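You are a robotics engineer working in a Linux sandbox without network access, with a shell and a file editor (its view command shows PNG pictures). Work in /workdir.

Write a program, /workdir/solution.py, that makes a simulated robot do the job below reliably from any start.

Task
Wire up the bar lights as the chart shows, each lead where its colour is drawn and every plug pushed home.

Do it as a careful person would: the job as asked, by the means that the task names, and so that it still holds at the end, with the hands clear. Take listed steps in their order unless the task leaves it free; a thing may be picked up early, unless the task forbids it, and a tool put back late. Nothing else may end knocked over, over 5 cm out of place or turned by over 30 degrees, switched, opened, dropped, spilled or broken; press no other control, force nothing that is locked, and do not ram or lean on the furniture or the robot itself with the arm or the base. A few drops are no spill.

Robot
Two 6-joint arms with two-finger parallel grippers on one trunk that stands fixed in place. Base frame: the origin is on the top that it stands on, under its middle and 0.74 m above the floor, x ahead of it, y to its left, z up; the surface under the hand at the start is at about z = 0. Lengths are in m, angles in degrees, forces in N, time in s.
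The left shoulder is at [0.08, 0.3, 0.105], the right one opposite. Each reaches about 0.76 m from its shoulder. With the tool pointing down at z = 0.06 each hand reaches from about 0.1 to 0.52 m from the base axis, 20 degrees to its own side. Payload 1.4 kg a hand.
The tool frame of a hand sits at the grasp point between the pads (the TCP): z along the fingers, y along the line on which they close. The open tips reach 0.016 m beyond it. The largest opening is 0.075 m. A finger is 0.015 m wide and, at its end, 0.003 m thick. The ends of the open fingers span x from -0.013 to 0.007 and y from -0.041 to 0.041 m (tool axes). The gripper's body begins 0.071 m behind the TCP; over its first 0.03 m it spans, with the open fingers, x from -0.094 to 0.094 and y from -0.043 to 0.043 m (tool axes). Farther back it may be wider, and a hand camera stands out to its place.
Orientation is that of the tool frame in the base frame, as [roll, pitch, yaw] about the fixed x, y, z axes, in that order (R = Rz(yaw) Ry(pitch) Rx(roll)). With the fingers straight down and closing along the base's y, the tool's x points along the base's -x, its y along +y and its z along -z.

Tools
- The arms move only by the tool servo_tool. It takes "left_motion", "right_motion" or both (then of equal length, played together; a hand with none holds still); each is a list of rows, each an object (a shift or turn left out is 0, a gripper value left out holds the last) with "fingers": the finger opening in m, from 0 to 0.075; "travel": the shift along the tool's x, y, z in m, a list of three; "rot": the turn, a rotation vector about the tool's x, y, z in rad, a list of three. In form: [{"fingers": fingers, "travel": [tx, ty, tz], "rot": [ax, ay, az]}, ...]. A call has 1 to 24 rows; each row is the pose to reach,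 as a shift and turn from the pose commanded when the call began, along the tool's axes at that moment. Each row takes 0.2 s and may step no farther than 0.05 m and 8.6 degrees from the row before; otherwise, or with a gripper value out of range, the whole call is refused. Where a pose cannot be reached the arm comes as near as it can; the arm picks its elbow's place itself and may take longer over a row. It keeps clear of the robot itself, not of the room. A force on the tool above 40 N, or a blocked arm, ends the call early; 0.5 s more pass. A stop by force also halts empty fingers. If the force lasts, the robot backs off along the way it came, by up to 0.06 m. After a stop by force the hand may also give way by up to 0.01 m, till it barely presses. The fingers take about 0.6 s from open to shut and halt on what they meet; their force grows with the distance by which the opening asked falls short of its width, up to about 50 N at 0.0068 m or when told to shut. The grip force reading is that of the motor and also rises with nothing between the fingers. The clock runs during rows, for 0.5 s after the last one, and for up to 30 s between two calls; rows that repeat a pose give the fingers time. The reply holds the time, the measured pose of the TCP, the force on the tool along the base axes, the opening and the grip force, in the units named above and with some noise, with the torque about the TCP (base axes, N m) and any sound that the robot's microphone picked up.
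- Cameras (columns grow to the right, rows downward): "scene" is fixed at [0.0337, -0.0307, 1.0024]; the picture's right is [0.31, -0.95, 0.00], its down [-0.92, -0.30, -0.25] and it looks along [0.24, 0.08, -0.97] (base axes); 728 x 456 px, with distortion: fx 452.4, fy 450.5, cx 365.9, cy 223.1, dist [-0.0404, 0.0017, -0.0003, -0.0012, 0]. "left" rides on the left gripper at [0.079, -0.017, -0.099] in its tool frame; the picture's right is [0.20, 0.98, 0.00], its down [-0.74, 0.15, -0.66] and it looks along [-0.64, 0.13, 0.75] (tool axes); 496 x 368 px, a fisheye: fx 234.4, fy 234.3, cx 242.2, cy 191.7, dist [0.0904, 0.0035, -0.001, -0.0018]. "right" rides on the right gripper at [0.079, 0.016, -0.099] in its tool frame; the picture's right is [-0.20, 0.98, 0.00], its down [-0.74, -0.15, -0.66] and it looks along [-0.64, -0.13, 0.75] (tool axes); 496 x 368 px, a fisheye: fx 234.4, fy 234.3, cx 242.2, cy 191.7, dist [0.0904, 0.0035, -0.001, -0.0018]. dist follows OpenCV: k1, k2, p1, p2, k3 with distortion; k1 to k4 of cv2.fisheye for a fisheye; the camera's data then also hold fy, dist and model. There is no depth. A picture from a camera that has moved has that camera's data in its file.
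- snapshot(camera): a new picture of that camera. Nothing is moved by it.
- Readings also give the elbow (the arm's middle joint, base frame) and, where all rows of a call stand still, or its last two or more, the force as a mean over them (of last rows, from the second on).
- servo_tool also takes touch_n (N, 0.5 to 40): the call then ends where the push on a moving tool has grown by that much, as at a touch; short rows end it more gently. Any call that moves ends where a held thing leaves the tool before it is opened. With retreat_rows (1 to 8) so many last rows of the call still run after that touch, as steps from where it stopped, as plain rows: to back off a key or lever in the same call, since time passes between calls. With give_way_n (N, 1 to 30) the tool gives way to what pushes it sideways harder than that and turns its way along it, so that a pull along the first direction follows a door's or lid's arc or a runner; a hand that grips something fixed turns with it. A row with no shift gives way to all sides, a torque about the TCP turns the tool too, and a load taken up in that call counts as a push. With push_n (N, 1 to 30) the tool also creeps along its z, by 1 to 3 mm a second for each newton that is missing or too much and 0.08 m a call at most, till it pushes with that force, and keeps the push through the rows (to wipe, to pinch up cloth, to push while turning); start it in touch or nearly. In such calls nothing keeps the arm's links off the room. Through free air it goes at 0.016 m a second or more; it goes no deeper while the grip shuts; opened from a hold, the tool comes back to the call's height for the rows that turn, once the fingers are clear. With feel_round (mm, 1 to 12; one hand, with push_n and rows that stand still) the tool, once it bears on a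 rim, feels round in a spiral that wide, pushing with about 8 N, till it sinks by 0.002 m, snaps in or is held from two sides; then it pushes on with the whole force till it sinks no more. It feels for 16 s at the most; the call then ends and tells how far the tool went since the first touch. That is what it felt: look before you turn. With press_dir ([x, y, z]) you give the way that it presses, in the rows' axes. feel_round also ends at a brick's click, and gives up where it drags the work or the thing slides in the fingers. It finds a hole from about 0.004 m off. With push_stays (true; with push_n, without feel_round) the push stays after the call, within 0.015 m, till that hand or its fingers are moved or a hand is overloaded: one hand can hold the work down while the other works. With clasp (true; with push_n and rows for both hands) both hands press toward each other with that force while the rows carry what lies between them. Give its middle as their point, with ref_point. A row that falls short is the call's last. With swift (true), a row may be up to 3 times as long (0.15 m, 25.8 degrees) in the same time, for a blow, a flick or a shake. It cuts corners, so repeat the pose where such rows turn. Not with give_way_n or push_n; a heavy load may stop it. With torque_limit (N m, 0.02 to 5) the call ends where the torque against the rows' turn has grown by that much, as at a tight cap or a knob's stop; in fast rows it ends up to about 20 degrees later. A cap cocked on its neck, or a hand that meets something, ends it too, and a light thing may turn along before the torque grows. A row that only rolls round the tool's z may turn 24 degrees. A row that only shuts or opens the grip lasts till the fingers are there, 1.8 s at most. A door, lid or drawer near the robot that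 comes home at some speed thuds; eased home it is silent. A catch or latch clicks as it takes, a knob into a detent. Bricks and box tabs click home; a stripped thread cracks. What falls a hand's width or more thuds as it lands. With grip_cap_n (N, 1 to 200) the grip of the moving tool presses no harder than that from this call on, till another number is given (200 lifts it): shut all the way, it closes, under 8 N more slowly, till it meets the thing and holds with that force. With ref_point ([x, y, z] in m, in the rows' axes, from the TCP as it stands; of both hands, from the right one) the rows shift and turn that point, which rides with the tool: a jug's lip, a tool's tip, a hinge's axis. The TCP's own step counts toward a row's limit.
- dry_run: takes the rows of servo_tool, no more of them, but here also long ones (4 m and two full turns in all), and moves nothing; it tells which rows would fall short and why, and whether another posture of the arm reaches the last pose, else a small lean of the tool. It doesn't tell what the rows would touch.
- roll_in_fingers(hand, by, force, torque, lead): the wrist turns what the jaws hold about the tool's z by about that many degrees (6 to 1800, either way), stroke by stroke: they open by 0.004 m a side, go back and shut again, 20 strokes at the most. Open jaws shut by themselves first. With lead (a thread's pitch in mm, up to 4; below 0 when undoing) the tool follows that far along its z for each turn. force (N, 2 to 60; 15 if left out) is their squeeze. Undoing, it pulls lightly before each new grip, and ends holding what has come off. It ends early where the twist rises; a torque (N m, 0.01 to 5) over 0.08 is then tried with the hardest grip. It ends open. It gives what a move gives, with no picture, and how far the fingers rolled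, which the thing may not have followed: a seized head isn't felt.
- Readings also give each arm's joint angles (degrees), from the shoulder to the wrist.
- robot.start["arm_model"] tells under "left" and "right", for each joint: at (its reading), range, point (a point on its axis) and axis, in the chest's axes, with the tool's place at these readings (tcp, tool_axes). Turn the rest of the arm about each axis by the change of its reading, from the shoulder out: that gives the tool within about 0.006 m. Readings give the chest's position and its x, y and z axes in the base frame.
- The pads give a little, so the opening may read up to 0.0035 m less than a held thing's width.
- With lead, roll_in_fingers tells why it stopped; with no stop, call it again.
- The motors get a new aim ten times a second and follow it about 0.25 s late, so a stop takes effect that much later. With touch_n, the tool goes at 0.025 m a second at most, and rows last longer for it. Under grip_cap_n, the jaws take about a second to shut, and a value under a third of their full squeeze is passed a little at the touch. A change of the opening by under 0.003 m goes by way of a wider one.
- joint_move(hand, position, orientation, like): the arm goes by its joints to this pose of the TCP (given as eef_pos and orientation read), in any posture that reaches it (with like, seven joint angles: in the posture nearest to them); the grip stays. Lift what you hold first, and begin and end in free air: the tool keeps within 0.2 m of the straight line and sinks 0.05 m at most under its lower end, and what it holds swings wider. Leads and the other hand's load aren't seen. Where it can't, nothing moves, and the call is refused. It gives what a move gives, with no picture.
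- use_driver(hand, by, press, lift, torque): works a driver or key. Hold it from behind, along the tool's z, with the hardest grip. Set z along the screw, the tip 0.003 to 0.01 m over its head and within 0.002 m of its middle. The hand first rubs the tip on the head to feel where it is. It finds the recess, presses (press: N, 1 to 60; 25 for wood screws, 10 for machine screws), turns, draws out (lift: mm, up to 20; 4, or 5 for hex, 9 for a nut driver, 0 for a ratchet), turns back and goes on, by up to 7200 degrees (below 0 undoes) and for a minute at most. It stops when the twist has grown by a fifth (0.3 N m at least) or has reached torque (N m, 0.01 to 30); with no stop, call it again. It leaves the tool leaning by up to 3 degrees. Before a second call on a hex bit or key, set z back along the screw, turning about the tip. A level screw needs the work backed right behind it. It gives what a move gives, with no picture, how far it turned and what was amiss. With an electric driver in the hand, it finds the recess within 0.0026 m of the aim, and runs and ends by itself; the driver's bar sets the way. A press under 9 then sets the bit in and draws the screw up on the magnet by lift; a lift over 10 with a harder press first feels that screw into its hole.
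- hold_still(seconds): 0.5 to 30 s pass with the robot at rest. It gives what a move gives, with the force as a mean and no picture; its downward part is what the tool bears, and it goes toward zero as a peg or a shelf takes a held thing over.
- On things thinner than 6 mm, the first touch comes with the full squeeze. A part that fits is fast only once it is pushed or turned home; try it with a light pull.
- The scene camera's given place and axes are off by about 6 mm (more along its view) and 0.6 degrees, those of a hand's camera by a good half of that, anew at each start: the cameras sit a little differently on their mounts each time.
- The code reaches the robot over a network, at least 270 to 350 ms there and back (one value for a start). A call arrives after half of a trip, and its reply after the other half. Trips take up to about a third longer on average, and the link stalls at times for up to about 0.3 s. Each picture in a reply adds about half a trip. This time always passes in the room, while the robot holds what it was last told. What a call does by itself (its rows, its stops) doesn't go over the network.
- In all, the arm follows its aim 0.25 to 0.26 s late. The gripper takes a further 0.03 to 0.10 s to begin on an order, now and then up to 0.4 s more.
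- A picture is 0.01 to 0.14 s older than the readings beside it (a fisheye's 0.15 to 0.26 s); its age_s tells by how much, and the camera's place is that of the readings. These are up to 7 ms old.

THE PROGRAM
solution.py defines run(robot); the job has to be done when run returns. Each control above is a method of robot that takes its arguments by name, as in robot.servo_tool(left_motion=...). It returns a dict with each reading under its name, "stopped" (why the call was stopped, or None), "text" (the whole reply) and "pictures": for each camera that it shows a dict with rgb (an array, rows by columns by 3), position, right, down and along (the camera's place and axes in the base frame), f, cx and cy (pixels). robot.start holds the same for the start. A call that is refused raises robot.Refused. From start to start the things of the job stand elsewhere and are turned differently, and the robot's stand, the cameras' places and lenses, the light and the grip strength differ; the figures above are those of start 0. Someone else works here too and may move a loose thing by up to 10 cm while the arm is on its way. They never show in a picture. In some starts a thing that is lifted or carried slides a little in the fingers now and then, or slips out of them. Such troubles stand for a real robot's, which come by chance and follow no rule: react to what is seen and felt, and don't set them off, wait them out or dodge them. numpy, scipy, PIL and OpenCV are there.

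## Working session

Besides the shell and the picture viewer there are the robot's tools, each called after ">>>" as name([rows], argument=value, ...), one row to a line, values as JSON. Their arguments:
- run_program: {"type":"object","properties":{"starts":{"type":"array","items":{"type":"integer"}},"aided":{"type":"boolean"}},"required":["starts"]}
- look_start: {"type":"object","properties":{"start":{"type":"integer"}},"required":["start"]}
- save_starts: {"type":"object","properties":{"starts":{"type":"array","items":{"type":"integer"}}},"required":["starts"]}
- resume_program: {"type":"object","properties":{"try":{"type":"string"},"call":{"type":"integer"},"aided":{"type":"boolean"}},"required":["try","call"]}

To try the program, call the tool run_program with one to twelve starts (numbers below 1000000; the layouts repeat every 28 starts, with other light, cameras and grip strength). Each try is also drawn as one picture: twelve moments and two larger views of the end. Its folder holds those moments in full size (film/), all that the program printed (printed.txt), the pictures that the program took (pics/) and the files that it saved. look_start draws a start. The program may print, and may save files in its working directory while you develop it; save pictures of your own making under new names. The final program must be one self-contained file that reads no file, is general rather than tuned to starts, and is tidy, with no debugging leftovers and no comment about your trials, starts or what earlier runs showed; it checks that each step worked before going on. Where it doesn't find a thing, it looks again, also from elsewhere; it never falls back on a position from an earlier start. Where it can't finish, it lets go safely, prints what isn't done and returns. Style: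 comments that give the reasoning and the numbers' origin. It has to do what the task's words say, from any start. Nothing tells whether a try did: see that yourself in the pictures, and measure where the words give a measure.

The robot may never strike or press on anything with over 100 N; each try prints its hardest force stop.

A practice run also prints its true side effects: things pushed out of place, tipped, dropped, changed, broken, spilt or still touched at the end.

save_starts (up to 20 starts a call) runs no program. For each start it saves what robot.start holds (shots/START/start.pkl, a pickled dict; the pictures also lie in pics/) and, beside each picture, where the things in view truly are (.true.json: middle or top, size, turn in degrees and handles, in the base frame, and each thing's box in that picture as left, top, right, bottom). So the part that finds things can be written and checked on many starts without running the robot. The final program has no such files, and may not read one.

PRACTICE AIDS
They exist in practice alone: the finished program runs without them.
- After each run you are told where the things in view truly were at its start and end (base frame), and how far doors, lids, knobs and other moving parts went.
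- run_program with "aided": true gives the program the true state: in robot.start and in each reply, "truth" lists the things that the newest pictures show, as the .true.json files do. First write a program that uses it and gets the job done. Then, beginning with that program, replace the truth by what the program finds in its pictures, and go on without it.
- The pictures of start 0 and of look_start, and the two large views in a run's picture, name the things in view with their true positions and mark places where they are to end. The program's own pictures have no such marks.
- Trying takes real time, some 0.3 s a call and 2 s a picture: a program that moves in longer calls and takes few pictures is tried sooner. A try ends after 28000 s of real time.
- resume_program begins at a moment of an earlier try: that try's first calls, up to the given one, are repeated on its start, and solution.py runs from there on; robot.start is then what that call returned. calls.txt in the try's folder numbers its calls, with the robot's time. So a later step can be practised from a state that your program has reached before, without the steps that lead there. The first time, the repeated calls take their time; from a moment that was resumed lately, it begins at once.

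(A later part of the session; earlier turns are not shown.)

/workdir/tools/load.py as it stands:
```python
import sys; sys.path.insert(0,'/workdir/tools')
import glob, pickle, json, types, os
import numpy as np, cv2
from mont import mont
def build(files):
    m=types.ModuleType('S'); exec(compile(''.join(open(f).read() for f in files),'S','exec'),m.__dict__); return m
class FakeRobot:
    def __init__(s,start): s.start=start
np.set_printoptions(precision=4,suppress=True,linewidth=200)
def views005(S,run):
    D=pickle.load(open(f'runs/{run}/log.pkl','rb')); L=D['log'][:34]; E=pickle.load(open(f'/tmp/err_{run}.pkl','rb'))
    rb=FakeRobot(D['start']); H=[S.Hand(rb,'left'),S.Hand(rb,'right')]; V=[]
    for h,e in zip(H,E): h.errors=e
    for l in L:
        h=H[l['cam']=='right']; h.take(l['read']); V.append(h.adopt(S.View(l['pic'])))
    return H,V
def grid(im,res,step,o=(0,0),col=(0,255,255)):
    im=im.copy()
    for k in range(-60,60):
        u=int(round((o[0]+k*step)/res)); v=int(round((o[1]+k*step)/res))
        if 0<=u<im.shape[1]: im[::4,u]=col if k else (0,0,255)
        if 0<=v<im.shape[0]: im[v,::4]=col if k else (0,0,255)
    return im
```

```bash
cd /workdir; cat src/c_calib.py src/d_vision.py src/d2_chart.py
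```

```text
# ------------------------------------------------------------------ self-calibration

def feature_tracks(views):
    """Corners of the room, the devices and the chart, each followed through three or more views."""
    sift, matcher = cv2.SIFT_create(1200, contrastThreshold=0.02), cv2.BFMatcher()
    found = []
    for view in views:
        grey = cv2.cvtColor(view.rgb, cv2.COLOR_RGB2GRAY)
        keys, words = sift.detectAndCompute(grey, view.hand.open_view(view.gap).astype(np.uint8))
        # OpenCV's SIFT reports places a quarter pixel too far right and down.
        found.append((view.bearings(np.array([k.pt for k in keys]) - 0.25), words))
    parent = {}

    def root(a):
        while parent.setdefault(a, a) != a:
            a = parent[a]
        return a

    for i, (rays_i, words_i) in enumerate(found):
        for j, (rays_j, words_j) in enumerate(found[:i]):
            pairs = np.array([(m.queryIdx, m.trainIdx)
                              for m, n in matcher.knnMatch(words_i, words_j, k=2)
                              if m.distance < 0.7 * n.distance])
            if len(pairs) < 15:
                continue
            a, b = rays_i[pairs[:, 0]], rays_j[pairs[:, 1]]
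            _, good = cv2.findEssentialMat(a[:, :2] / a[:, 2:], b[:, :2] / b[:, 2:], np.eye(3),
                                           cv2.RANSAC, 0.99, 0.005, 200)
            if good is not None and good.sum() >= 14:
                for m, n in pairs[good.ravel() > 0]:
                    parent[root((i, m))] = root((j, n))
    groups = {}
    for member in list(parent):
        groups.setdefault(root(member), []).append(member)
    return [[(i, found[i][0][k]) for i, k in group] for group in groups.values()
            if len(group) >= 3 and len({i for i, _ in group}) == len(group)]


def crossing(origins, rays):
    """The point nearest to several rays."""
    across = np.eye(3) - rays[:, :, None] * rays[:, None, :]
    return np.linalg.solve(across.sum(0) + 1e-9 * np.eye(3), np.einsum('nij,nj->i', across, origins))


def fingertip_rays(hand, views):
    """The fingertips' places on the tool, each with its bearing in the hand's camera. In the mean of
    several pictures the room blurs away and the dark fingers stay."""
    mean = np.mean([v.rgb[..., 0] for v in views if v.hand is hand], axis=0).astype(np.float32)
    found, zoom = [], 4
    for side in (1, -1):
        # The last 3 mm of a finger are too thin and too rounded to show.
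        tip = FINGERTIP - 0.003 * Z + side * (hand.gap / 2 + 0.0015) * Y
        left, top = hand.mounted_lens().pixels(tip).round().astype(int) - 26
        patch = cv2.resize(mean[top:top + 52, left:left + 52], None, fx=zoom, fy=zoom,
                           interpolation=cv2.INTER_CUBIC)
        level = (np.percentile(patch[-8 * zoom:], 10) + np.median(patch[:20 * zoom])) / 2
        parts, _ = ndimage.label(patch < level)
        rows, columns = np.nonzero(parts == np.bincount(parts[-1], parts[-1] > 0).argmax())
        # A finger is a narrow wedge that enters the patch from below and ends within it.
        if rows.min() > 0 and len(rows) < 0.3 * patch.size:
            end = np.array([columns[rows < rows.min() + 2 * zoom].mean() + 0.5, rows.min()])
            found.append((tip, hand.lens.bearings(end / zoom - 0.5 + [left, top])[0]))
    return found


def calibrate(hands, views):
    """Bundle adjustment of both arms' errors (see Hand.errors) and of the tracked points.
    Returns the share of sightings that the result explains within a pixel."""
    tracks = feature_tracks(views)
    if len(tracks) < 60:
        return 0.0
    of_view = np.array([i for track in tracks for i, _ in track])
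    of_point = np.array([k for k, track in enumerate(tracks) for _ in track])
    bearing = np.array([ray for track in tracks for _, ray in track])
    size = len(ERROR_SPREAD)
    prior = np.tile(ERROR_SPREAD, len(hands)) ** -2.0
    fingertips = [fingertip_rays(hand, views) for hand in hands]
    points = None
    for step in range(25):
        effect = np.zeros((len(views), 6, size * len(hands)))
        for i, view in enumerate(views):
            first = size * hands.index(view.hand)
            effect[i, :, first:first + size] = view.hand.place(view)
        origin = np.array([v.p for v in views])[of_view]
        ray = np.einsum('nij,nj->ni', np.array([v.R for v in views])[of_view], bearing)
        if points is None:
            points = np.empty((len(tracks), 3))
            for k in range(len(tracks)):
                o, d = origin[of_point == k], ray[of_point == k]
                points[k] = crossing(o, d)
                if ((points[k] - o) * d).sum(1).min() < 0.08 or np.linalg.norm(points[k]) > 4:
                    points[k] = o.mean(0) + 1.5 * d.mean(0)      # too little parallax: far away
        reach = np.linalg.norm(points[of_point] - origin, axis=1)
        seen = (points[of_point] - origin) / reach[:, None]
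        miss = (seen - ray) * views[0].focal[0]
        off = np.linalg.norm(miss, axis=1)
        # Outliers fade out as the tolerance shrinks from 20 px (5 degrees) to under one.
        weight = 1.0 / (1 + (off / max(0.7, 20 * 0.7**step)) ** 2)
        by_point = (np.eye(3) - seen[:, :, None] * seen[:, None, :]) / reach[:, None, None]
        by_turn = np.cross(np.eye(3), ray[:, None, :])
        A = views[0].focal[0] * np.concatenate([-by_point, by_turn], 2) @ effect[of_view]
        B = views[0].focal[0] * by_point
        At, Bt = (weight[:, None, None] * M.transpose(0, 2, 1) for M in (A, B))
        V = np.tile(2.0 * np.eye(3), (len(tracks), 1, 1))       # damps points without parallax
        W, g = np.zeros((len(tracks), A.shape[2], 3)), np.zeros((len(tracks), 3))
        np.add.at(V, of_point, Bt @ B)
        np.add.at(W, of_point, At @ B)
        np.add.at(g, of_point, np.einsum('nij,nj->ni', Bt, miss))
        V = np.linalg.inv(V)
        errors = np.concatenate([hand.errors for hand in hands])
        normal = (At @ A).sum(0) + np.diag(prior) - (W @ V @ W.transpose(0, 2, 1)).sum(0)
        slope = (np.einsum('nij,nj->i', At, miss) + prior * errors
                 - np.einsum('nij,nj->i', W @ V, g))
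        for k, hand in enumerate(hands):
            # The fingertips tie the camera to the tool, and count as much as 400 other sightings.
            lens, mount, gain = hand.mounted_lens(), slice(size * k + 6, size * k + 12), 20 * views[0].focal[0]
            for tip, tip_bearing in fingertips[k]:
                to_tip, tip_ray = unit(tip - lens.p), lens.R @ tip_bearing
                across = (np.eye(3) - np.outer(to_tip, to_tip)) / np.linalg.norm(tip - lens.p)
                J = gain * np.hstack([-across, np.cross(np.eye(3), tip_ray)])
                normal[mount, mount] += J.T @ J
                slope[mount] += J.T @ (gain * (to_tip - tip_ray))
        change = -np.linalg.solve(normal, slope)
        shift = -np.einsum('nij,nj->ni', V, g + change @ W)
        points += shift * np.minimum(1, 0.3 / (np.linalg.norm(shift, axis=1) + 1e-9))[:, None]
        for hand, part in zip(hands, np.split(errors + change, len(hands))):
            hand.errors = part
    for view in views:
        view.hand.place(view)
    return float((off < 1.0).mean())


# ------------------------------------------------------------------ seeing sockets

def free_part(view):
    """1 where the view shows the room, 0 where it shows its own gripper."""
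    if not hasattr(view, 'free'):
        view.free = view.hand.open_view(view.gap, 3).astype(np.float32)
    return view.free


def upright_grid(x, ys, zs):
    return np.stack(np.broadcast_arrays(x, ys[None, :], zs[:, None]), -1)


def ring_map(view, x, ys, zs):
    """How much each place of an upright plane looks like a socket (0 to 1): a dark hole in an even
    grey ring of 16 mm on an even face, which may be lighter or darker than the ring."""
    grid, step = upright_grid(x, ys, zs), abs(ys[1] - ys[0])
    image = np.log(view.sample(view.rgb.astype(np.float32), grid) + 25)
    half = int(0.0112 / step)
    radius = np.hypot(*np.mgrid[-half:half + 1, -half:half + 1]) * step
    means, scatter = [], 0.004                                   # the floor stands for the grain
    for inner, outer in ((-1, 0.002), (0.004, 0.007), (0.009, 0.011)):
        zone = ((radius > inner) & (radius <= outer)).astype(np.float32)
        zone /= zone.sum()
        means.append(cv2.filter2D(image, -1, zone))
        if inner > 0:
            scatter = scatter + (cv2.filter2D(image**2, -1, zone) - means[-1] ** 2).mean(-1)
    hole, ring, face = means
    contrast = np.maximum((ring - hole).mean(-1), 0) * np.sqrt(((ring - face) ** 2).mean(-1))
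    seen = cv2.erode(view.sample(free_part(view), grid), np.ones(radius.shape, np.uint8)) > 0.9
    return contrast / (contrast + scatter) * seen


def ring_ray(view, socket, reach=0.005):
    """The ray from a camera to the socket near a given place, or None where it shows none."""
    offsets = np.arange(-reach - 0.012, reach + 0.012, 0.0004)
    score = ring_map(view, socket[0], socket[1] + offsets, socket[2] + offsets)
    score *= np.hypot(offsets[None, :], offsets[:, None]) < reach
    if score.max() < 0.55:
        return None
    row, column = ndimage.center_of_mass(np.maximum(score - 0.85 * score.max(), 0))
    return unit(socket + [0, offsets[0] + 0.0004 * column, offsets[0] + 0.0004 * row] - view.p)


def faces_front(view, point):
    """Whether a view is near and square enough to a device's front to make out its socket."""
    way = point - view.p
    return np.linalg.norm(way) < 0.42 and unit(way)[0] > 0.55 and way @ view.R[:, 2] > 0


def find_sockets(views):
    """The eight sockets from left to right, or None. Every view votes along its rays for the depth
    of the devices' fronts; the best plane's peaks are then triangulated one by one."""
    ys, zs, middle = np.arange(0.6, -0.6, -0.001), np.arange(-0.02, 0.1, 0.001), 0.46
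    maps = [ring_map(v, middle, ys, zs) ** 2 for v in views]
    best = None
    for x in np.arange(0.40, 0.54, 0.002):
        votes = np.zeros((len(zs), len(ys)), np.float32)
        for view, scores in zip(views, maps):
            k = (middle - view.p[0]) / (x - view.p[0])
            shift = [(1 - k) * (ys[0] - view.p[1]) * 1000, (1 - k) * (view.p[2] - zs[0]) * 1000]
            votes += cv2.warpAffine(scores, np.c_[k * np.eye(2), shift], votes.shape[::-1],
                                    flags=cv2.INTER_LINEAR | cv2.WARP_INVERSE_MAP)
        votes = cv2.GaussianBlur(votes, (0, 0), 1.0)
        level = np.sort(votes, 1)[:, -40:].sum(1).argmax()      # the sockets are all at one height
        line = votes[max(level - 4, 0):level + 5].max(0)
        peaks = np.flatnonzero(line == ndimage.maximum_filter1d(line, 61))
        peaks = np.sort(peaks[np.argsort(-line[peaks])[:8]])
        if best is None or line[peaks].sum() > best[0]:
            best = line[peaks].sum(), [np.array([x, ys[i], zs[level]]) for i in peaks]
    sockets = []
    for guess in best[1]:
        sights = [(v.p, ring_ray(v, guess, 0.007)) for v in views if faces_front(v, guess)]
        sights = [s for s in sights if s[1] is not None]
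        if len(sights) < 2:
            return None
        # A ray square to the front, through the guess, holds the depth where the views are alike.
        origins, rays = map(np.array, zip(*sights))
        hits = origins + rays * ((guess[0] - origins[:, 0]) / rays[:, 0])[:, None]
        wide = np.linalg.norm(rays - rays.mean(0), axis=1).max() > 0.15
        sockets.append(crossing(origins, rays) if wide else hits.mean(0))
    sockets = np.array(sockets)
    dimmer = -np.diff(sockets[2:6, 1])                           # the dimmer's four are evenly spaced
    return sockets if len(sockets) == 8 and np.ptp(dimmer) < 0.004 else None


# ------------------------------------------------------------------ seeing plugs

def colour_map(view, colour):
    """How surely each pixel has a lead's colour (0 to 1), from its ratios of red and blue to green.
    The limits lie about midway between the leads and the brown table or the grey things."""
    maps = view.__dict__.setdefault('colour_maps', {})
    if colour not in maps:
        r, g, b = np.moveaxis(np.log(view.rgb.astype(np.float32) + 12), -1, 0)
        margin = {'red': np.minimum(r - g - 0.62, r - b - 0.62),
                  'green': np.minimum(g - r - 0.16, g - b - 0.1),
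                  'blue': np.minimum(b - r - 0.36, b - g - 0.18),
                  'yellow': np.minimum(g - b - 0.5, 0.32 - np.abs(r - g - 0.18))}[colour]
        maps[colour] = np.clip(0.5 + margin / 0.3, 0, 1)
    return maps[colour]


def body_map(view, colour):
    """The colour map with the cuts mended that other leads' cables make where they cross in front."""
    maps = view.__dict__.setdefault('body_maps', {})
    if colour not in maps:
        own = colour_map(view, colour)
        others = np.max([colour_map(view, other) for other in COLOURS if other != colour], axis=0)
        closed = cv2.morphologyEx(own, cv2.MORPH_CLOSE, np.ones((19, 19), np.uint8))
        maps[colour] = np.maximum(own, np.minimum(closed, cv2.dilate(others, np.ones((3, 3), np.uint8))))
    return maps[colour]


class Plug:
    """A plug's body: its middle and the way its pin points."""

    def __init__(self, colour, centre, axis, score=0.0, view=None):
        self.colour, self.centre, self.axis = colour, centre, axis
        self.score, self.view = score, view

    @property
    def heading(self):
        return heading_of(self.axis)

    @property
    def front(self):
        return self.centre + self.axis * BODY_LENGTH / 2


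def nearest(plugs, place, reach):
    """The plug nearest to a place, or None if there is none within `reach` of it."""
    return min((plug for plug in plugs if distance(plug.centre, place) < reach),
               key=lambda plug: distance(plug.centre, place), default=None)


def outline(eye, centre, axis):
    """Points on the silhouette of a plug's body as seen from `eye`, and their outward normals.
    Takes arrays of plugs; the points run along the last axis but one."""
    sight = unit(centre - eye)
    across = unit(np.cross(axis, sight))
    onward = np.cross(sight, across)                             # the axis as it looks from the eye
    squash = np.abs((axis * sight).sum(-1, keepdims=True))       # the end faces look like ellipses
    points, normals = [], []
    for end in (1, -1):
        middle = centre + end * axis * BODY_LENGTH / 2
        rim = end * onward * squash + np.sign((axis * sight).sum(-1, keepdims=True)) * (
            -end * sight * np.sqrt(1 - squash**2))
        for angle in np.radians([-62, -42, -24, -8, 8, 24, 42, 62]):
            c, s = np.cos(angle), np.sin(angle)
            points.append(middle + BODY_RADIUS * (c * rim + s * across))
            normals.append(unit(end * c * onward + s * squash * across))
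        for k in np.linspace(-0.42, 0.42, 7):
            points.append(centre + axis * k * BODY_LENGTH + end * BODY_RADIUS * across)
            normals.append(end * across)
    return np.stack(points, -2), np.stack(normals, -2)


def plug_scores(view, colour, centre, axis):
    """How well arrays of supposed plugs fit a view (up to 1), and how much of each it shows."""
    colours, free = body_map(view, colour), free_part(view)
    points, normals = outline(view.p, centre, axis)
    inside = view.sample(colours, points - 0.0018 * normals)
    outside = view.sample(colours, points + 0.0022 * normals)
    shown = view.sample(free, points)
    # Just beyond the outline the boot has the lead's colour and the metal pin hasn't.
    beyond = np.array([0.0015, 0.003, 0.0045])[:, None]
    pin, boot = (view.sample(colours, points[:, k:k + 2].mean(1)[:, None]
                             + normals[:, k:k + 2].mean(1)[:, None] * beyond).mean(1) for k in (3, 18))
    filled = view.sample(colours, centre[:, None] + axis[:, None] * np.array([[-0.009], [0], [0.009]]))
    edge = (inside * (1 - 0.7 * outside)).mean(1)
    return 0.6 * edge + 0.2 * filled.mean(1) + 0.2 * (boot - pin), shown.mean(1)


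def fit_outline(view, colour, pose_of, spread):
    """Fit the body's outline to the coloured patch in a view. `pose_of` gives the middle and axis for
    some parameters, which start at 0 and are expected within `spread`. Returns the parameters and the
    share of the visible outline that ends on an edge."""
    spread = np.asarray(spread, float)
    params, share = np.zeros(len(spread)), 0.0
    pixel = distance(pose_of(params)[0], view.p) / view.focal[0]
    for search in np.maximum([0.003, 0.003, 0.002, 0.0015, 0.0012, 0.0012], 2 * pixel):
        points, normals = outline(view.p, *pose_of(params))
        depth = np.linspace(-search - 0.001, search + 0.001, 33)
        probes = points[:, None] + normals[:, None] * depth[:, None]
        profile = view.sample(body_map(view, colour), probes)
        usable = view.sample(free_part(view), probes)[:, 12:21].min(1) > 0.5
        fall = np.maximum(profile[:, :-1] - profile[:, 1:], 0) ** 2
        edge = fall @ (depth[:-1] + depth[1:]) / 2 / (fall.sum(1) + 1e-9)
        good = usable & (profile[:, :12].max(1) - profile[:, -12:].min(1) > 0.5)
        slopes = [((outline(view.p, *pose_of(params + d))[0] - points) * normals).sum(1) / d.sum()
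                  for d in np.diag(spread * 0.01)]
        J, miss = np.array(slopes).T[good], edge[good]
        weight = 1 / (0.0004**2 * (1 + (miss / (0.4 * search)) ** 2))
        params += np.linalg.solve(J.T * weight @ J + np.diag(spread**-2),
                                  J.T * weight @ miss - params * spread**-2)
        share = (np.abs(miss) < max(0.0008, 1.3 * pixel)).sum() / max(usable.sum(), 8)
    return params, share


def plugs_on_table(view, colour, front_x):
    """Plugs of one colour that lie on the table in this view, best first."""
    mask = body_map(view, colour) * free_part(view) > 0.5
    thickness = ndimage.distance_transform_edt(mask)
    rows, columns = np.nonzero((thickness >= 2) & (thickness > 0.75 * ndimage.maximum_filter(thickness, 5)))
    if not len(rows):
        return []
    spots = view.on_plane(np.c_[columns, rows], 2, BODY_RADIUS)
    distance = np.linalg.norm(spots - view.p, axis=1)
    radius = thickness[rows, columns] * distance / view.focal[0]
    keep = ((spots - view.p) @ view.R[:, 2] > 0) & (distance < 0.5) & (spots[:, 0] < front_x + 0.04)
    keep &= (radius > 0.0036) & (radius < 0.016)                 # a cable is 2 mm in radius
    cells = np.unique(np.round(spots[keep] / 0.002), axis=0) * 0.002
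    if not len(cells):
        return []
    cells = cells[::len(cells) // 600 + 1]
    cells[:, 2] = BODY_RADIUS
    headings = np.arange(0, 360, 15.0)
    centre = np.repeat(cells, len(headings), 0)
    axis = np.tile([along_heading(h) for h in headings], (len(cells), 1))
    score, shown = plug_scores(view, colour, centre, axis)
    score[shown < 0.7] = 0
    plugs = []
    for _ in range(5):
        i = score.argmax()
        if score[i] < 0.5:
            break

        def pose_of(d, c=centre[i], h=heading_of(axis[i])):
            return c + [d[0], d[1], 0], along_heading(h + d[2])

        params, share = fit_outline(view, colour, pose_of, [0.005, 0.005, 15])
        c, a = pose_of(params)
        fits = plug_scores(view, colour, np.array([c, c]), np.array([a, -a]))[0]
        if share > 0.45 and fits.max() > 0.6 and all(np.linalg.norm(c - p.centre) > 0.01 for p in plugs):
            plugs.append(Plug(colour, c, a if fits[0] > fits[1] else -a, float(fits.max()), view))
        offset = centre - centre[i]
        score[(np.abs(offset @ a) < 0.02) & (np.abs(offset @ np.cross(Z, a)) < 0.008)] = 0
    return sorted(plugs, key=lambda p: -p.score)


def measure_held(view, held):
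    """The plug in the fingers as this view shows it, in tool axes, or None. The pads fix it sideways,
    but it may have slid or tipped between them. The camera sees it almost from behind: the top of
    its front rim shows between the fingers, and the lower half of its rear rim beside the cable."""
    centre, axis = view.tool_p + view.tool_R @ held.centre, view.tool_R @ held.axis
    above = np.cross(axis, view.tool_R[:, 1])
    points, normals = outline(view.p, centre, axis)
    rises = np.arange(-0.006, 0.0061, 0.0001)
    found = []
    for rim, count in ((slice(2, 6), 3), (slice(15, 23), 3)):
        def colour_at(*offsets):
            return np.mean([view.sample(colour_map(view, held.colour), points[rim] + offset * normals[rim]
                                        + rises[:, None, None] * above) for offset in offsets], axis=0)

        edges = colour_at(-0.0004, -0.001, -0.002) - colour_at(0.0004, 0.001, 0.002)
        # The cable hides part of the rim, so the clearest points count most.
        strength = 0.7 * np.sort(edges)[:, -count:].mean(1) + 0.3 * edges.mean(1)
        note('   rim', rises[strength.argmax()] * 1000, strength.max()) #DEV
        if strength.max() < 0.5 or not 3 < strength.argmax() < len(rises) - 4:
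            return None
        weight = np.maximum(strength - 0.9 * strength.max(), 0)
        found.append(rises @ weight / weight.sum())
    # A plug that is farther forward looks higher. One end lay on the table when it was gripped, so
    # the first 2 mm of such a shift are more likely than a rise of both ends.
    sight = unit(centre - view.p)
    slope = -(sight @ above) / (sight @ axis)
    forward = np.clip(0.6 * min(found) / slope, -0.002, 0.002)
    front, rear = np.array(found) - slope * forward
    return Plug(held.colour, held.centre + view.tool_R.T @ (forward * axis + (front + rear) / 2 * above),
                view.tool_R.T @ unit(BODY_LENGTH * axis + (front - rear) * above))


def standing_out(view, colour, place):
    """How far the plug in a socket is short of home, or None where the view shows no plug there."""
    shorts = np.arange(-0.003, 0.017, 0.001)
    centres = place - np.outer(shorts + BODY_LENGTH / 2, X)
    scores = plug_scores(view, colour, centres, np.tile(X, (len(shorts), 1)))[0]
    best = scores.argmax()
    params, share = fit_outline(view, colour, lambda d: (centres[best] + d, X), [0.004, 0.002, 0.0005])
    note('   standing out', colour, round(scores[best], 2), (shorts[best] - params[0]) * 1000, params * 1000, share) #DEV
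    return shorts[best] - params[0] if scores[best] > 0.45 and share > 0.25 else None


class Clutter:
    """Where leads lie on a patch of the table or hang over it, by the newest views that show each
    place. A cable in the air is where two views agree on it; by one view alone it is taken to lie on
    the table. With a `plug` given, its own body is left out, and the air is searched too."""

    def __init__(self, views, low, high, step, plug=None):
        self.low, self.step = low[:2], step
        heights = np.arange(0.002, 0.04 if plug else 0.003, 0.004)
        grid = np.stack(np.meshgrid(np.arange(low[0], high[0], step), np.arange(low[1], high[1], step),
                                    heights, indexing='ij'), -1)
        points = grid.reshape(len(grid), -1, 3)
        filled = np.ones((len(COLOURS),) + points.shape[:2], bool)
        count, moves = np.zeros(points.shape[:2], int), np.zeros(points.shape[:2], int)
        for k, view in enumerate(views):
            way = points - view.p
            reach = np.linalg.norm(way, axis=-1)
            shown = (reach < 0.33) & (way[..., 2] < -0.4 * reach)
            shown &= (count == 0) | (count == 1) & (moves == view.moves)
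            if not shown.any() or any(distance(view.p, newer.p) < 0.03 for newer in views[:k]):
                continue
            at = view.pixels(points).astype(np.float32)
            shown &= cv2.remap(free_part(view), at, None, cv2.INTER_LINEAR) > 0.9
            for layer, colour in zip(filled, COLOURS):
                mask = cv2.dilate(colour_map(view, colour), np.ones((3, 3), np.uint8))
                if plug and plug.colour == colour:
                    ends = view.pixels(plug.centre + np.outer([-0.016, 0.009], plug.axis)).round().astype(int)
                    width = (2 * BODY_RADIUS + 0.007) * view.focal[0] / distance(plug.centre, view.p)
                    cv2.line(mask, *ends.tolist(), 0, int(width))
                layer &= ~shown | (cv2.remap(mask, at, None, cv2.INTER_LINEAR) > 0.5)
            count += shown
            moves[shown] = view.moves
        count, filled = count.reshape(grid.shape[:3]), filled.reshape((-1,) + grid.shape[:3])
        self.maps = (filled & (count >= np.where(heights < 0.003, 1, 2))).any(-1)
        self.unseen = count[..., 0] == 0

    def at(self, points, except_colour=None):
        """1 for points with a lead over or under them, 0 for bare ones, and a little for unseen ones."""
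        cells = np.clip(np.round((points[..., :2] - self.low) / self.step), 0, np.subtract(self.unseen.shape, 1))
        cells = tuple(np.moveaxis(cells.astype(int), -1, 0))
        leads = self.maps[[colour != except_colour for colour in COLOURS]].any(0)
        return np.maximum(leads[cells], 0.03 * self.unseen[cells])


# ------------------------------------------------------------------ reading the chart

def read_chart(views, front_x):
    """The colours of the eight lead ends on the chart from left to right, or None. The chart draws
    the devices in the order in which they stand, with the leads hanging from them; so a level line
    just below the devices crosses all eight ends, with bare paper between them."""
    ys, zs = np.arange(0.45, -0.45, -0.001), np.arange(0.06, 0.28, 0.002)
    eight_ends = re.compile(r'p{6}' + 8 * r'\.{0,5}([0-3]{2,16})\.{0,5}p{3,}')
    votes = collections.Counter()
    for view, slant in itertools.product(views, np.arange(-0.12, 0.121, 0.02)):
        # The chart stands about 0.23 m behind the sockets; one that is turned looks slanted.
        grid = upright_grid(front_x + 0.23, ys, zs) + slant * ys[:, None] * Z
        image = np.log(view.sample(view.rgb, grid) + 12.0)
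        middle = image[:, 250:-250].reshape(-1, 3)
        image -= np.median(middle[middle.min(1) >= np.percentile(middle.min(1), 75)], axis=0)
        r, g, b = np.moveaxis(image, -1, 0)                      # now relative to the paper's colour
        inks = np.array([r - np.maximum(g, b) - 0.22, g - np.maximum(r, b) - 0.1,
                         b - np.maximum(r, g) - 0.12, np.minimum(r, g) - b - 0.22])
        marks = np.where(image.min(-1) > -0.35, 'p', '.')
        marks[inks.max(0) > 0] = inks.argmax(0).astype(str)[inks.max(0) > 0]
        for found in filter(None, (eight_ends.search(''.join(line)) for line in marks)):
            ends = tuple(COLOURS[int(max(run, key=run.count))] for run in found.groups())
            votes[ends] += all(ends.count(colour) == 2 for colour in COLOURS)
    note('chart', votes) #DEV
    ends, count = max(votes.items(), key=lambda vote: vote[1], default=(None, 0))
    return ends if count >= max(5, 0.8 * votes.total()) else None
```

```bash
cd /workdir; cat tools/ev.sh; cat tools/L.py; tools/ev.sh 015_start11 | cut -c1-200 | head -230
```

```text
#!/bin/bash
# short event view of a log
grep -E "^==|^\*\* IN|^!!|grip|spot|held |6N|push |pulled|stopped|reach|END|crossed \[np.True_, np.True_|hold |view.* low" /workdir/runs/$1/log.txt | sed 's/np\.//g; s/ from the left//; s/the commanded pose is now the measured one//; s/  */ /g' | awk '/grip/{g=$0;next} /view/{v=$2;next} /hold /{print g " v" v " |" $0; next} /spot/{s=$0;next} {if(s!="")print s; s=""; print}' | cut -c1-${2:-135}
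import sys; sys.path.insert(0,'/workdir/tools')
from load import *
def note(*a): pass
def mod(verbose=False):
    S=build(['src/'+f+'.py' for f in ('a_geom','0_const','b_hand','c_calib','d_vision','d2_chart','e_job')])
    S.note=(lambda *a: print(*a)) if verbose else note; S.keep=S.show=S.jlog=note; return S
def rundir(r): return sorted(glob.glob(f'/workdir/runs/{r}'if 'start' in r else f'/workdir/runs/{r}*'))[-1]
def records(r,upto=10**9,only=None):
    f=open(rundir(r)+'/log.pkl','rb'); i=0
    while i<upto:
        try: d=pickle.load(f)
        except Exception: return
        if only is None or i in only: d['i']=i; yield d
        i+=1
def hands(S,r):
    st=pickle.load(open(rundir(r)+'/start.pkl','rb')); rb=FakeRobot(st); return rb,[S.Hand(rb,'left'),S.Hand(rb,'right')]
def view(S,d,H):
    v=S.View.__new__(S.View); v.__dict__.update(d); v.rgb=cv2.imdecode(d['png'],1); del v.png; v.hand=H[d['hand']=='right']
    v.hand.errors=d['errors']; v.held=d['held'] and S.Plug(*d['held']); return v
if __name__=='__main__':   # L.py run mode idx...
    mode=sys.argv[2]; idx=[]
    for a in sys.argv[3:]: idx+=list(range(int(a.split('-')[0]),int(a.split('-')[-1])+1))
    D={d['i']:d for d in records(sys.argv[1],max(idx)+1,set(idx))}; ims=[]
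    sc={'z':2.0,'m':1.5,'f':0.8,'b':1.5,'s':0.53}[mode]; idx=[i for i in idx if i in D]
    for i in idx:
        im=cv2.imdecode(D[i]['png'],1)[...,::-1]
        if mode=='z': im=im[80:240,145:345]
        if mode=='m': im=im[20:250,112:378]
        ims.append(cv2.resize(im[::-1,::-1],None,fx=sc,fy=sc,interpolation=cv2.INTER_CUBIC if sc>1 else cv2.INTER_AREA))
    mont(ims,{'z':4,'m':4,'f':4,'b':2,'s':6}[mode],'/workdir/v/a.png',1,[f"{i} {D[i]['hand'][0]} {D[i]['tag']}" for i in idx])
== socket 3 (red) try 0 plug [0.376 0.011 0.006] 103.641 aside
 grip right [-0.005, 35.0, 0.0, 0.0, 0.03] 1.01 v38 | hold [-0.295 0. -0.138] 35.117 table 0.538
 spot [0.329 0.06 0.006] 105.0 104.726 0.2
== socket 7 (yellow) try 0 plug [0.423 0.212 0.006] 59.199 
 grip left [-0.005, 35.0, 0.0, 180.0, 0.03] 1.63 v44 | hold [-11.6 0. -0. ] -144.818 table 0.126
 grip left [-0.005, 35.0, 0.0, 0.0, 0.03] 0.0 v49 | hold [-2.8 0. -0.2] 34.511 table 1.964
 spot [0.309 0.12 0.006] -120.0 -124.95 0.38
 held True [-4.8 0. -1.1] 28.67
 grip left [-0.005, 35.0, 0.0, 0.0, 0.03] 0.0 v55 | hold [-1.5 0. -0.2] 34.744 table 1.31
 spot [0.329 0.12 0.006] -105.0 -115.841 0.24
 held True [-2.1 0. -0.3] 34.919
 6N [-13.9 -3.2 0.9] [-5.7 -0.6 0.3] False
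 push 17 [-5.2 0.3 1.8] [-5.5 10. -4.8] True [-0.722 -1.007 -0.016]
 ** call 152 267.2 ["left hand out of reach, approached as far as the arm can: row 4 (row 4: the arm can't take that pose from this pos
** IN socket 7 (yellow)
== socket 6 (yellow) try 0 plug [0.41 0.137 0.006] -48.673 
 grip left [-0.005, 35.0, 0.0, 0.0, 0.03] 0.0 v60 | hold [ 2.9 0. -0. ] 34.947 table -0.286
 held True [ 0.85 0. -0.03] 40.726
 6N [-10.7 -1. -3.5] [-9.1 4.2 -0.9] False
 push 17 [ 1.8 0.6 -1.7] [-2.3 3.5 0.2] False [ 0.061 0.37 -0.334]
 push 22 [-5.8 0.9 0.4] [ 4.1 -4.6 -2.7] True [-0.387 -0.658 0.348]
** IN socket 6 (yellow)
== socket 3 (red) try 1 plug [0.335 0.052 0.006] 105.74 
 grip right [-0.005, 35.0, 0.0, 0.0, 0.03] 0.03 v65 | hold [-1.428 0. -0.219] 35.17 table 1.36
 held False [-1.428 0. -0.219] 35.17
 6N [-10.1 2.7 -2.5] [-2.1 8.5 2.6] False
 push 17 [ 4. 3. -4.2] [-0.9 -1. 0.1] False [-0.272 0.178 0.246]
 push 22 [ 4.1 0.3 -3.7] [-3.1 -6.3 -0.6] False [-0.204 0.486 0.529]
 push 27 [ 4.2 2.1 -5.2] [-5.1 -9.2 -2.9] False [-0.074 0.026 0.128]
 ** call 203 355.9 ['stopped: stopped in row 10 (right hand): the force on the tool passed its limit at 40 N (the readings are from aft
 push 31 [ 5.6 19.6 0.8] [-5.5 -9. -2.1] False [-2. 3.3 0.3]
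 pulled [15.9 10.9 10.6] [ 0.2 -0.6 0. ]
 held False [-1.428 0. -0.219] 35.17
 6N [-12.9 1.3 2.4] [-9.3 -5.8 -2.9] False
 push 17 [-3.9 -2.9 1.5] [ 5.6 10.7 -0.2] True [ 0.552 -0.812 -0.124]
** IN socket 3 (red)
== socket 1 (red) try 0 plug [ 0.34 -0.002 0.006] 62.634 
 grip left [-0.008, 35.0, 0.0, -18.0, 0.03] 2.42 v73 | hold [ 0.899 0. -0.371] 34.922 table 1.985
 held True [-1.1 0. -0.732] 47.806
 grip left [0.008, 20.0, 0.0, 0.0, 0.021] 1.75 v80 | hold [-14.2 0. -1. ] 19.788 table 1.288
 grip left [-0.005, 35.0, 0.0, 0.0, 0.03] 0.0 v85 | hold [-3.5 0. -0.3] 34.898 table 2.023
 spot [0.249 0.04 0.006] -15.0 -17.627 0.28
 held True [-2.9 -0. 0.8] 38.612
 6N [-7.2 3.2 -1.1] [-8.5 1. 3.2] False
 push 17 [0.3 2.3 0.1] [2.5 1.5 2. ] True [ 0.498 0.671 -0.02 ]
** IN socket 1 (red)
== socket 8 (blue) try 0 plug [0.302 0.114 0.006] 117.779 
!! SETBACK the plug isn't where it was
== socket 2 (green) try 0 plug [0.278 0.162 0.006] -100.95 
 grip left [-0.008, 20.0, 0.0, 0.0, 0.021] 1.3 v93 | hold [-0.7 0. 2.7] 20.102 table 1.716
 crossed [True_, True_] 1
 grip right [-0.005, 35.0, 0.0, 0.0, 0.03] 0.05 v98 | hold [-4.9 0. -0.8] 35.176 table 3.0
 spot [0.229 0.12 0.006] 45.0 -12.367 0.3
 crossed [True_, True_] 1
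 grip right [-0.005, 35.0, 0.0, 0.0, 0.03] 0.72 v104 | hold [-5.3 0. -0.9] 35.143 table 3.0
 spot [0.249 0.1 0.006] 15.0 15.033 0.14
== socket 8 (blue) try 1 plug [0.309 0.121 0.006] 119.653 
!! SETBACK the plug isn't where it was
== socket 4 (green) try 0 plug [0.25 0.099 0.006] 15.76 
 grip right [-0.005, 35.0, 0.0, 0.0, 0.03] 0.05 v111 | hold [-5.6 0. -0.8] 35.173 table 3.0
 held True [-7.6 0. -1.1] 32.889
 grip left [-0.005, 35.0, 0.0, 0.0, 0.03] 0.0 v118 | hold [-3.3 0. -0.2] 34.902 table 2.509
 spot [0.249 0.1 0.006] 15.0 15.591 0.12
 held True [-3.4 0. -0. ] 33.898
 6N [-15.9 -1.6 -0.9] [-4.9 -2.6 1.1] False
 push 17 [-5.3 -0.2 0.4] [ 4.5 -3.2 -0.7] True [ 0.081 -0.501 0.179]
** IN socket 4 (green)
== socket 8 (blue) try 2 plug [0.298 0.118 0.006] 115.7 
 grip left [0.008, 20.0, 0.0, 162.0, 0.021] 3.87 v124 | hold [-0. 0. 2.9] -160.3 table 1.587
 crossed [True_, True_] 1
 grip left [-0.005, 35.0, 0.0, -18.0, 0.03] 0.4 v129 | hold [-2.8 0. -0.4] 35.034 table 2.019
 spot [0.289 0.18 0.006] 45.0 73.041 0.62
 held True [-2.3 -0. -0.2] 35.131
 6N [-14.9 -3.4 0.6] [-5.9 -0.3 0.8] False
 push 17 [-4.5 1.5 0.1] [ 5.8 -9.2 -1. ] True [-0.778 -0.99 0.296]
** IN socket 8 (blue)
== socket 5 (blue) try 0 plug [ 0.21 -0.023 0.006] 128.325 
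 grip right [-0.005, 35.0, 0.0, 0.0, 0.03] 0.2 v136 | hold [-3.5 0. -2. ] 34.764 table 3.0
 held True [-4.8 0. -1.5] 30.904
 6N [-12.7 0.9 -3.2] [-6.2 0.7 1.1] False
 push 17 [ 1. 0.4 -2.8] [4.3 7. 1.3] False [-0.301 0.043 0.395]
 push 22 [-0.6 0.7 -5.4] [-5.7 -5.3 -1.6] False [0.114 0.229 0.047]
 push 27 [ 3.4 0.5 -3.4] [-5.2 -8.4 -3.3] False [0.271 0.213 0.257]
 ** call 460 794.0 ['stopped: stopped in row 9 (right hand): the force on the tool passed its limit at 40 N (the readings are from afte
 push 31 [ 7.1 15.8 1.2] [-0.9 -1.8 -0.2] False [-1.1 2.5 -0.3]
 pulled [10.3 12.8 4.8] [4.8 4.6 1. ]
 held True [-5.3 0. -1.4] 29.969
 grip right [-0.005, 35.0, 0.0, 0.0, 0.03] 0.0 v143 | hold [-4.4 0. -0.6] 34.912 table 3.0
 spot [ 0.209 -0.04 0.006] 120.0 138.04 0.28
 held True [-4.5 0. -0.6] 35.087
 6N [-9.9 2.4 -2.5] [-9. -3.1 -0.7] False
 push 17 [ 4.1 -0.8 -2.5] [1.7 3.5 2.4] False [0.18 0.015 0.586]
 push 22 [ 2.3 2. -3.6] [-5.8 -7. -1.7] False [-0.06 0.12 0.102]
 push 27 [ 2.2 2.4 -6. ] [2.9 6. 1.6] False [ 0.398 -0.206 0.182]
 ** call 494 851.5 ['stopped: stopped in row 9 (right hand): the force on the tool passed its limit at 40 N (the readings are from afte
 push 31 [ 9.8 16.6 1.5] [-2.6 -3. -0.5] False [-1. 3. 0.1]
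 pulled [10.4 12.2 7.4] [3.3 5.6 0.9]
 held True [-5.6 -0. 0. ] 31.17
 grip right [-0.005, 35.0, 0.0, 0.0, 0.03] 0.0 v150 | hold [-4. 0. -0.7] 35.168 table 3.0
 spot [ 0.209 -0.04 0.006] 120.0 119.27 0.19
 held True [-6. -0. -0.7] 31.629
 spot [ 0.209 -0.04 0.006] 120.0 118.853 0.2
== socket 5 (blue) try 3 plug [ 0.208 -0.036 0.006] 117.791 
 grip right [-0.005, 35.0, 0.0, 0.0, 0.03] 0.0 v156 | hold [-3.2 0. -0.7] 35.088 table 3.0
 held True [-4.7 0. -0.8] 34.105
 6N [-12.7 2.3 1.4] [-2.4 5.6 1. ] False
 push 17 [-4.6 -1.4 2.4] [ 6.7 6.8 -0.7] True [ 0.616 -1.39 0.073]
** IN socket 5 (blue)
== socket 2 (green) try 3 plug [0.139 0.12 0.006] -109.672 
 grip left [-0.005, 20.0, 0.0, 0.0, 0.03] 1.0 v161 | hold [-4. 0. 1.2] 19.422 table 3.0
 plug = self.look_again(hand, spot, 0.05)
 return nearest([p for p in self.look(hand).plugs if p.colour == plug.colour], plug.centre, reach)
END real 1162.944 cpu 131.047
```

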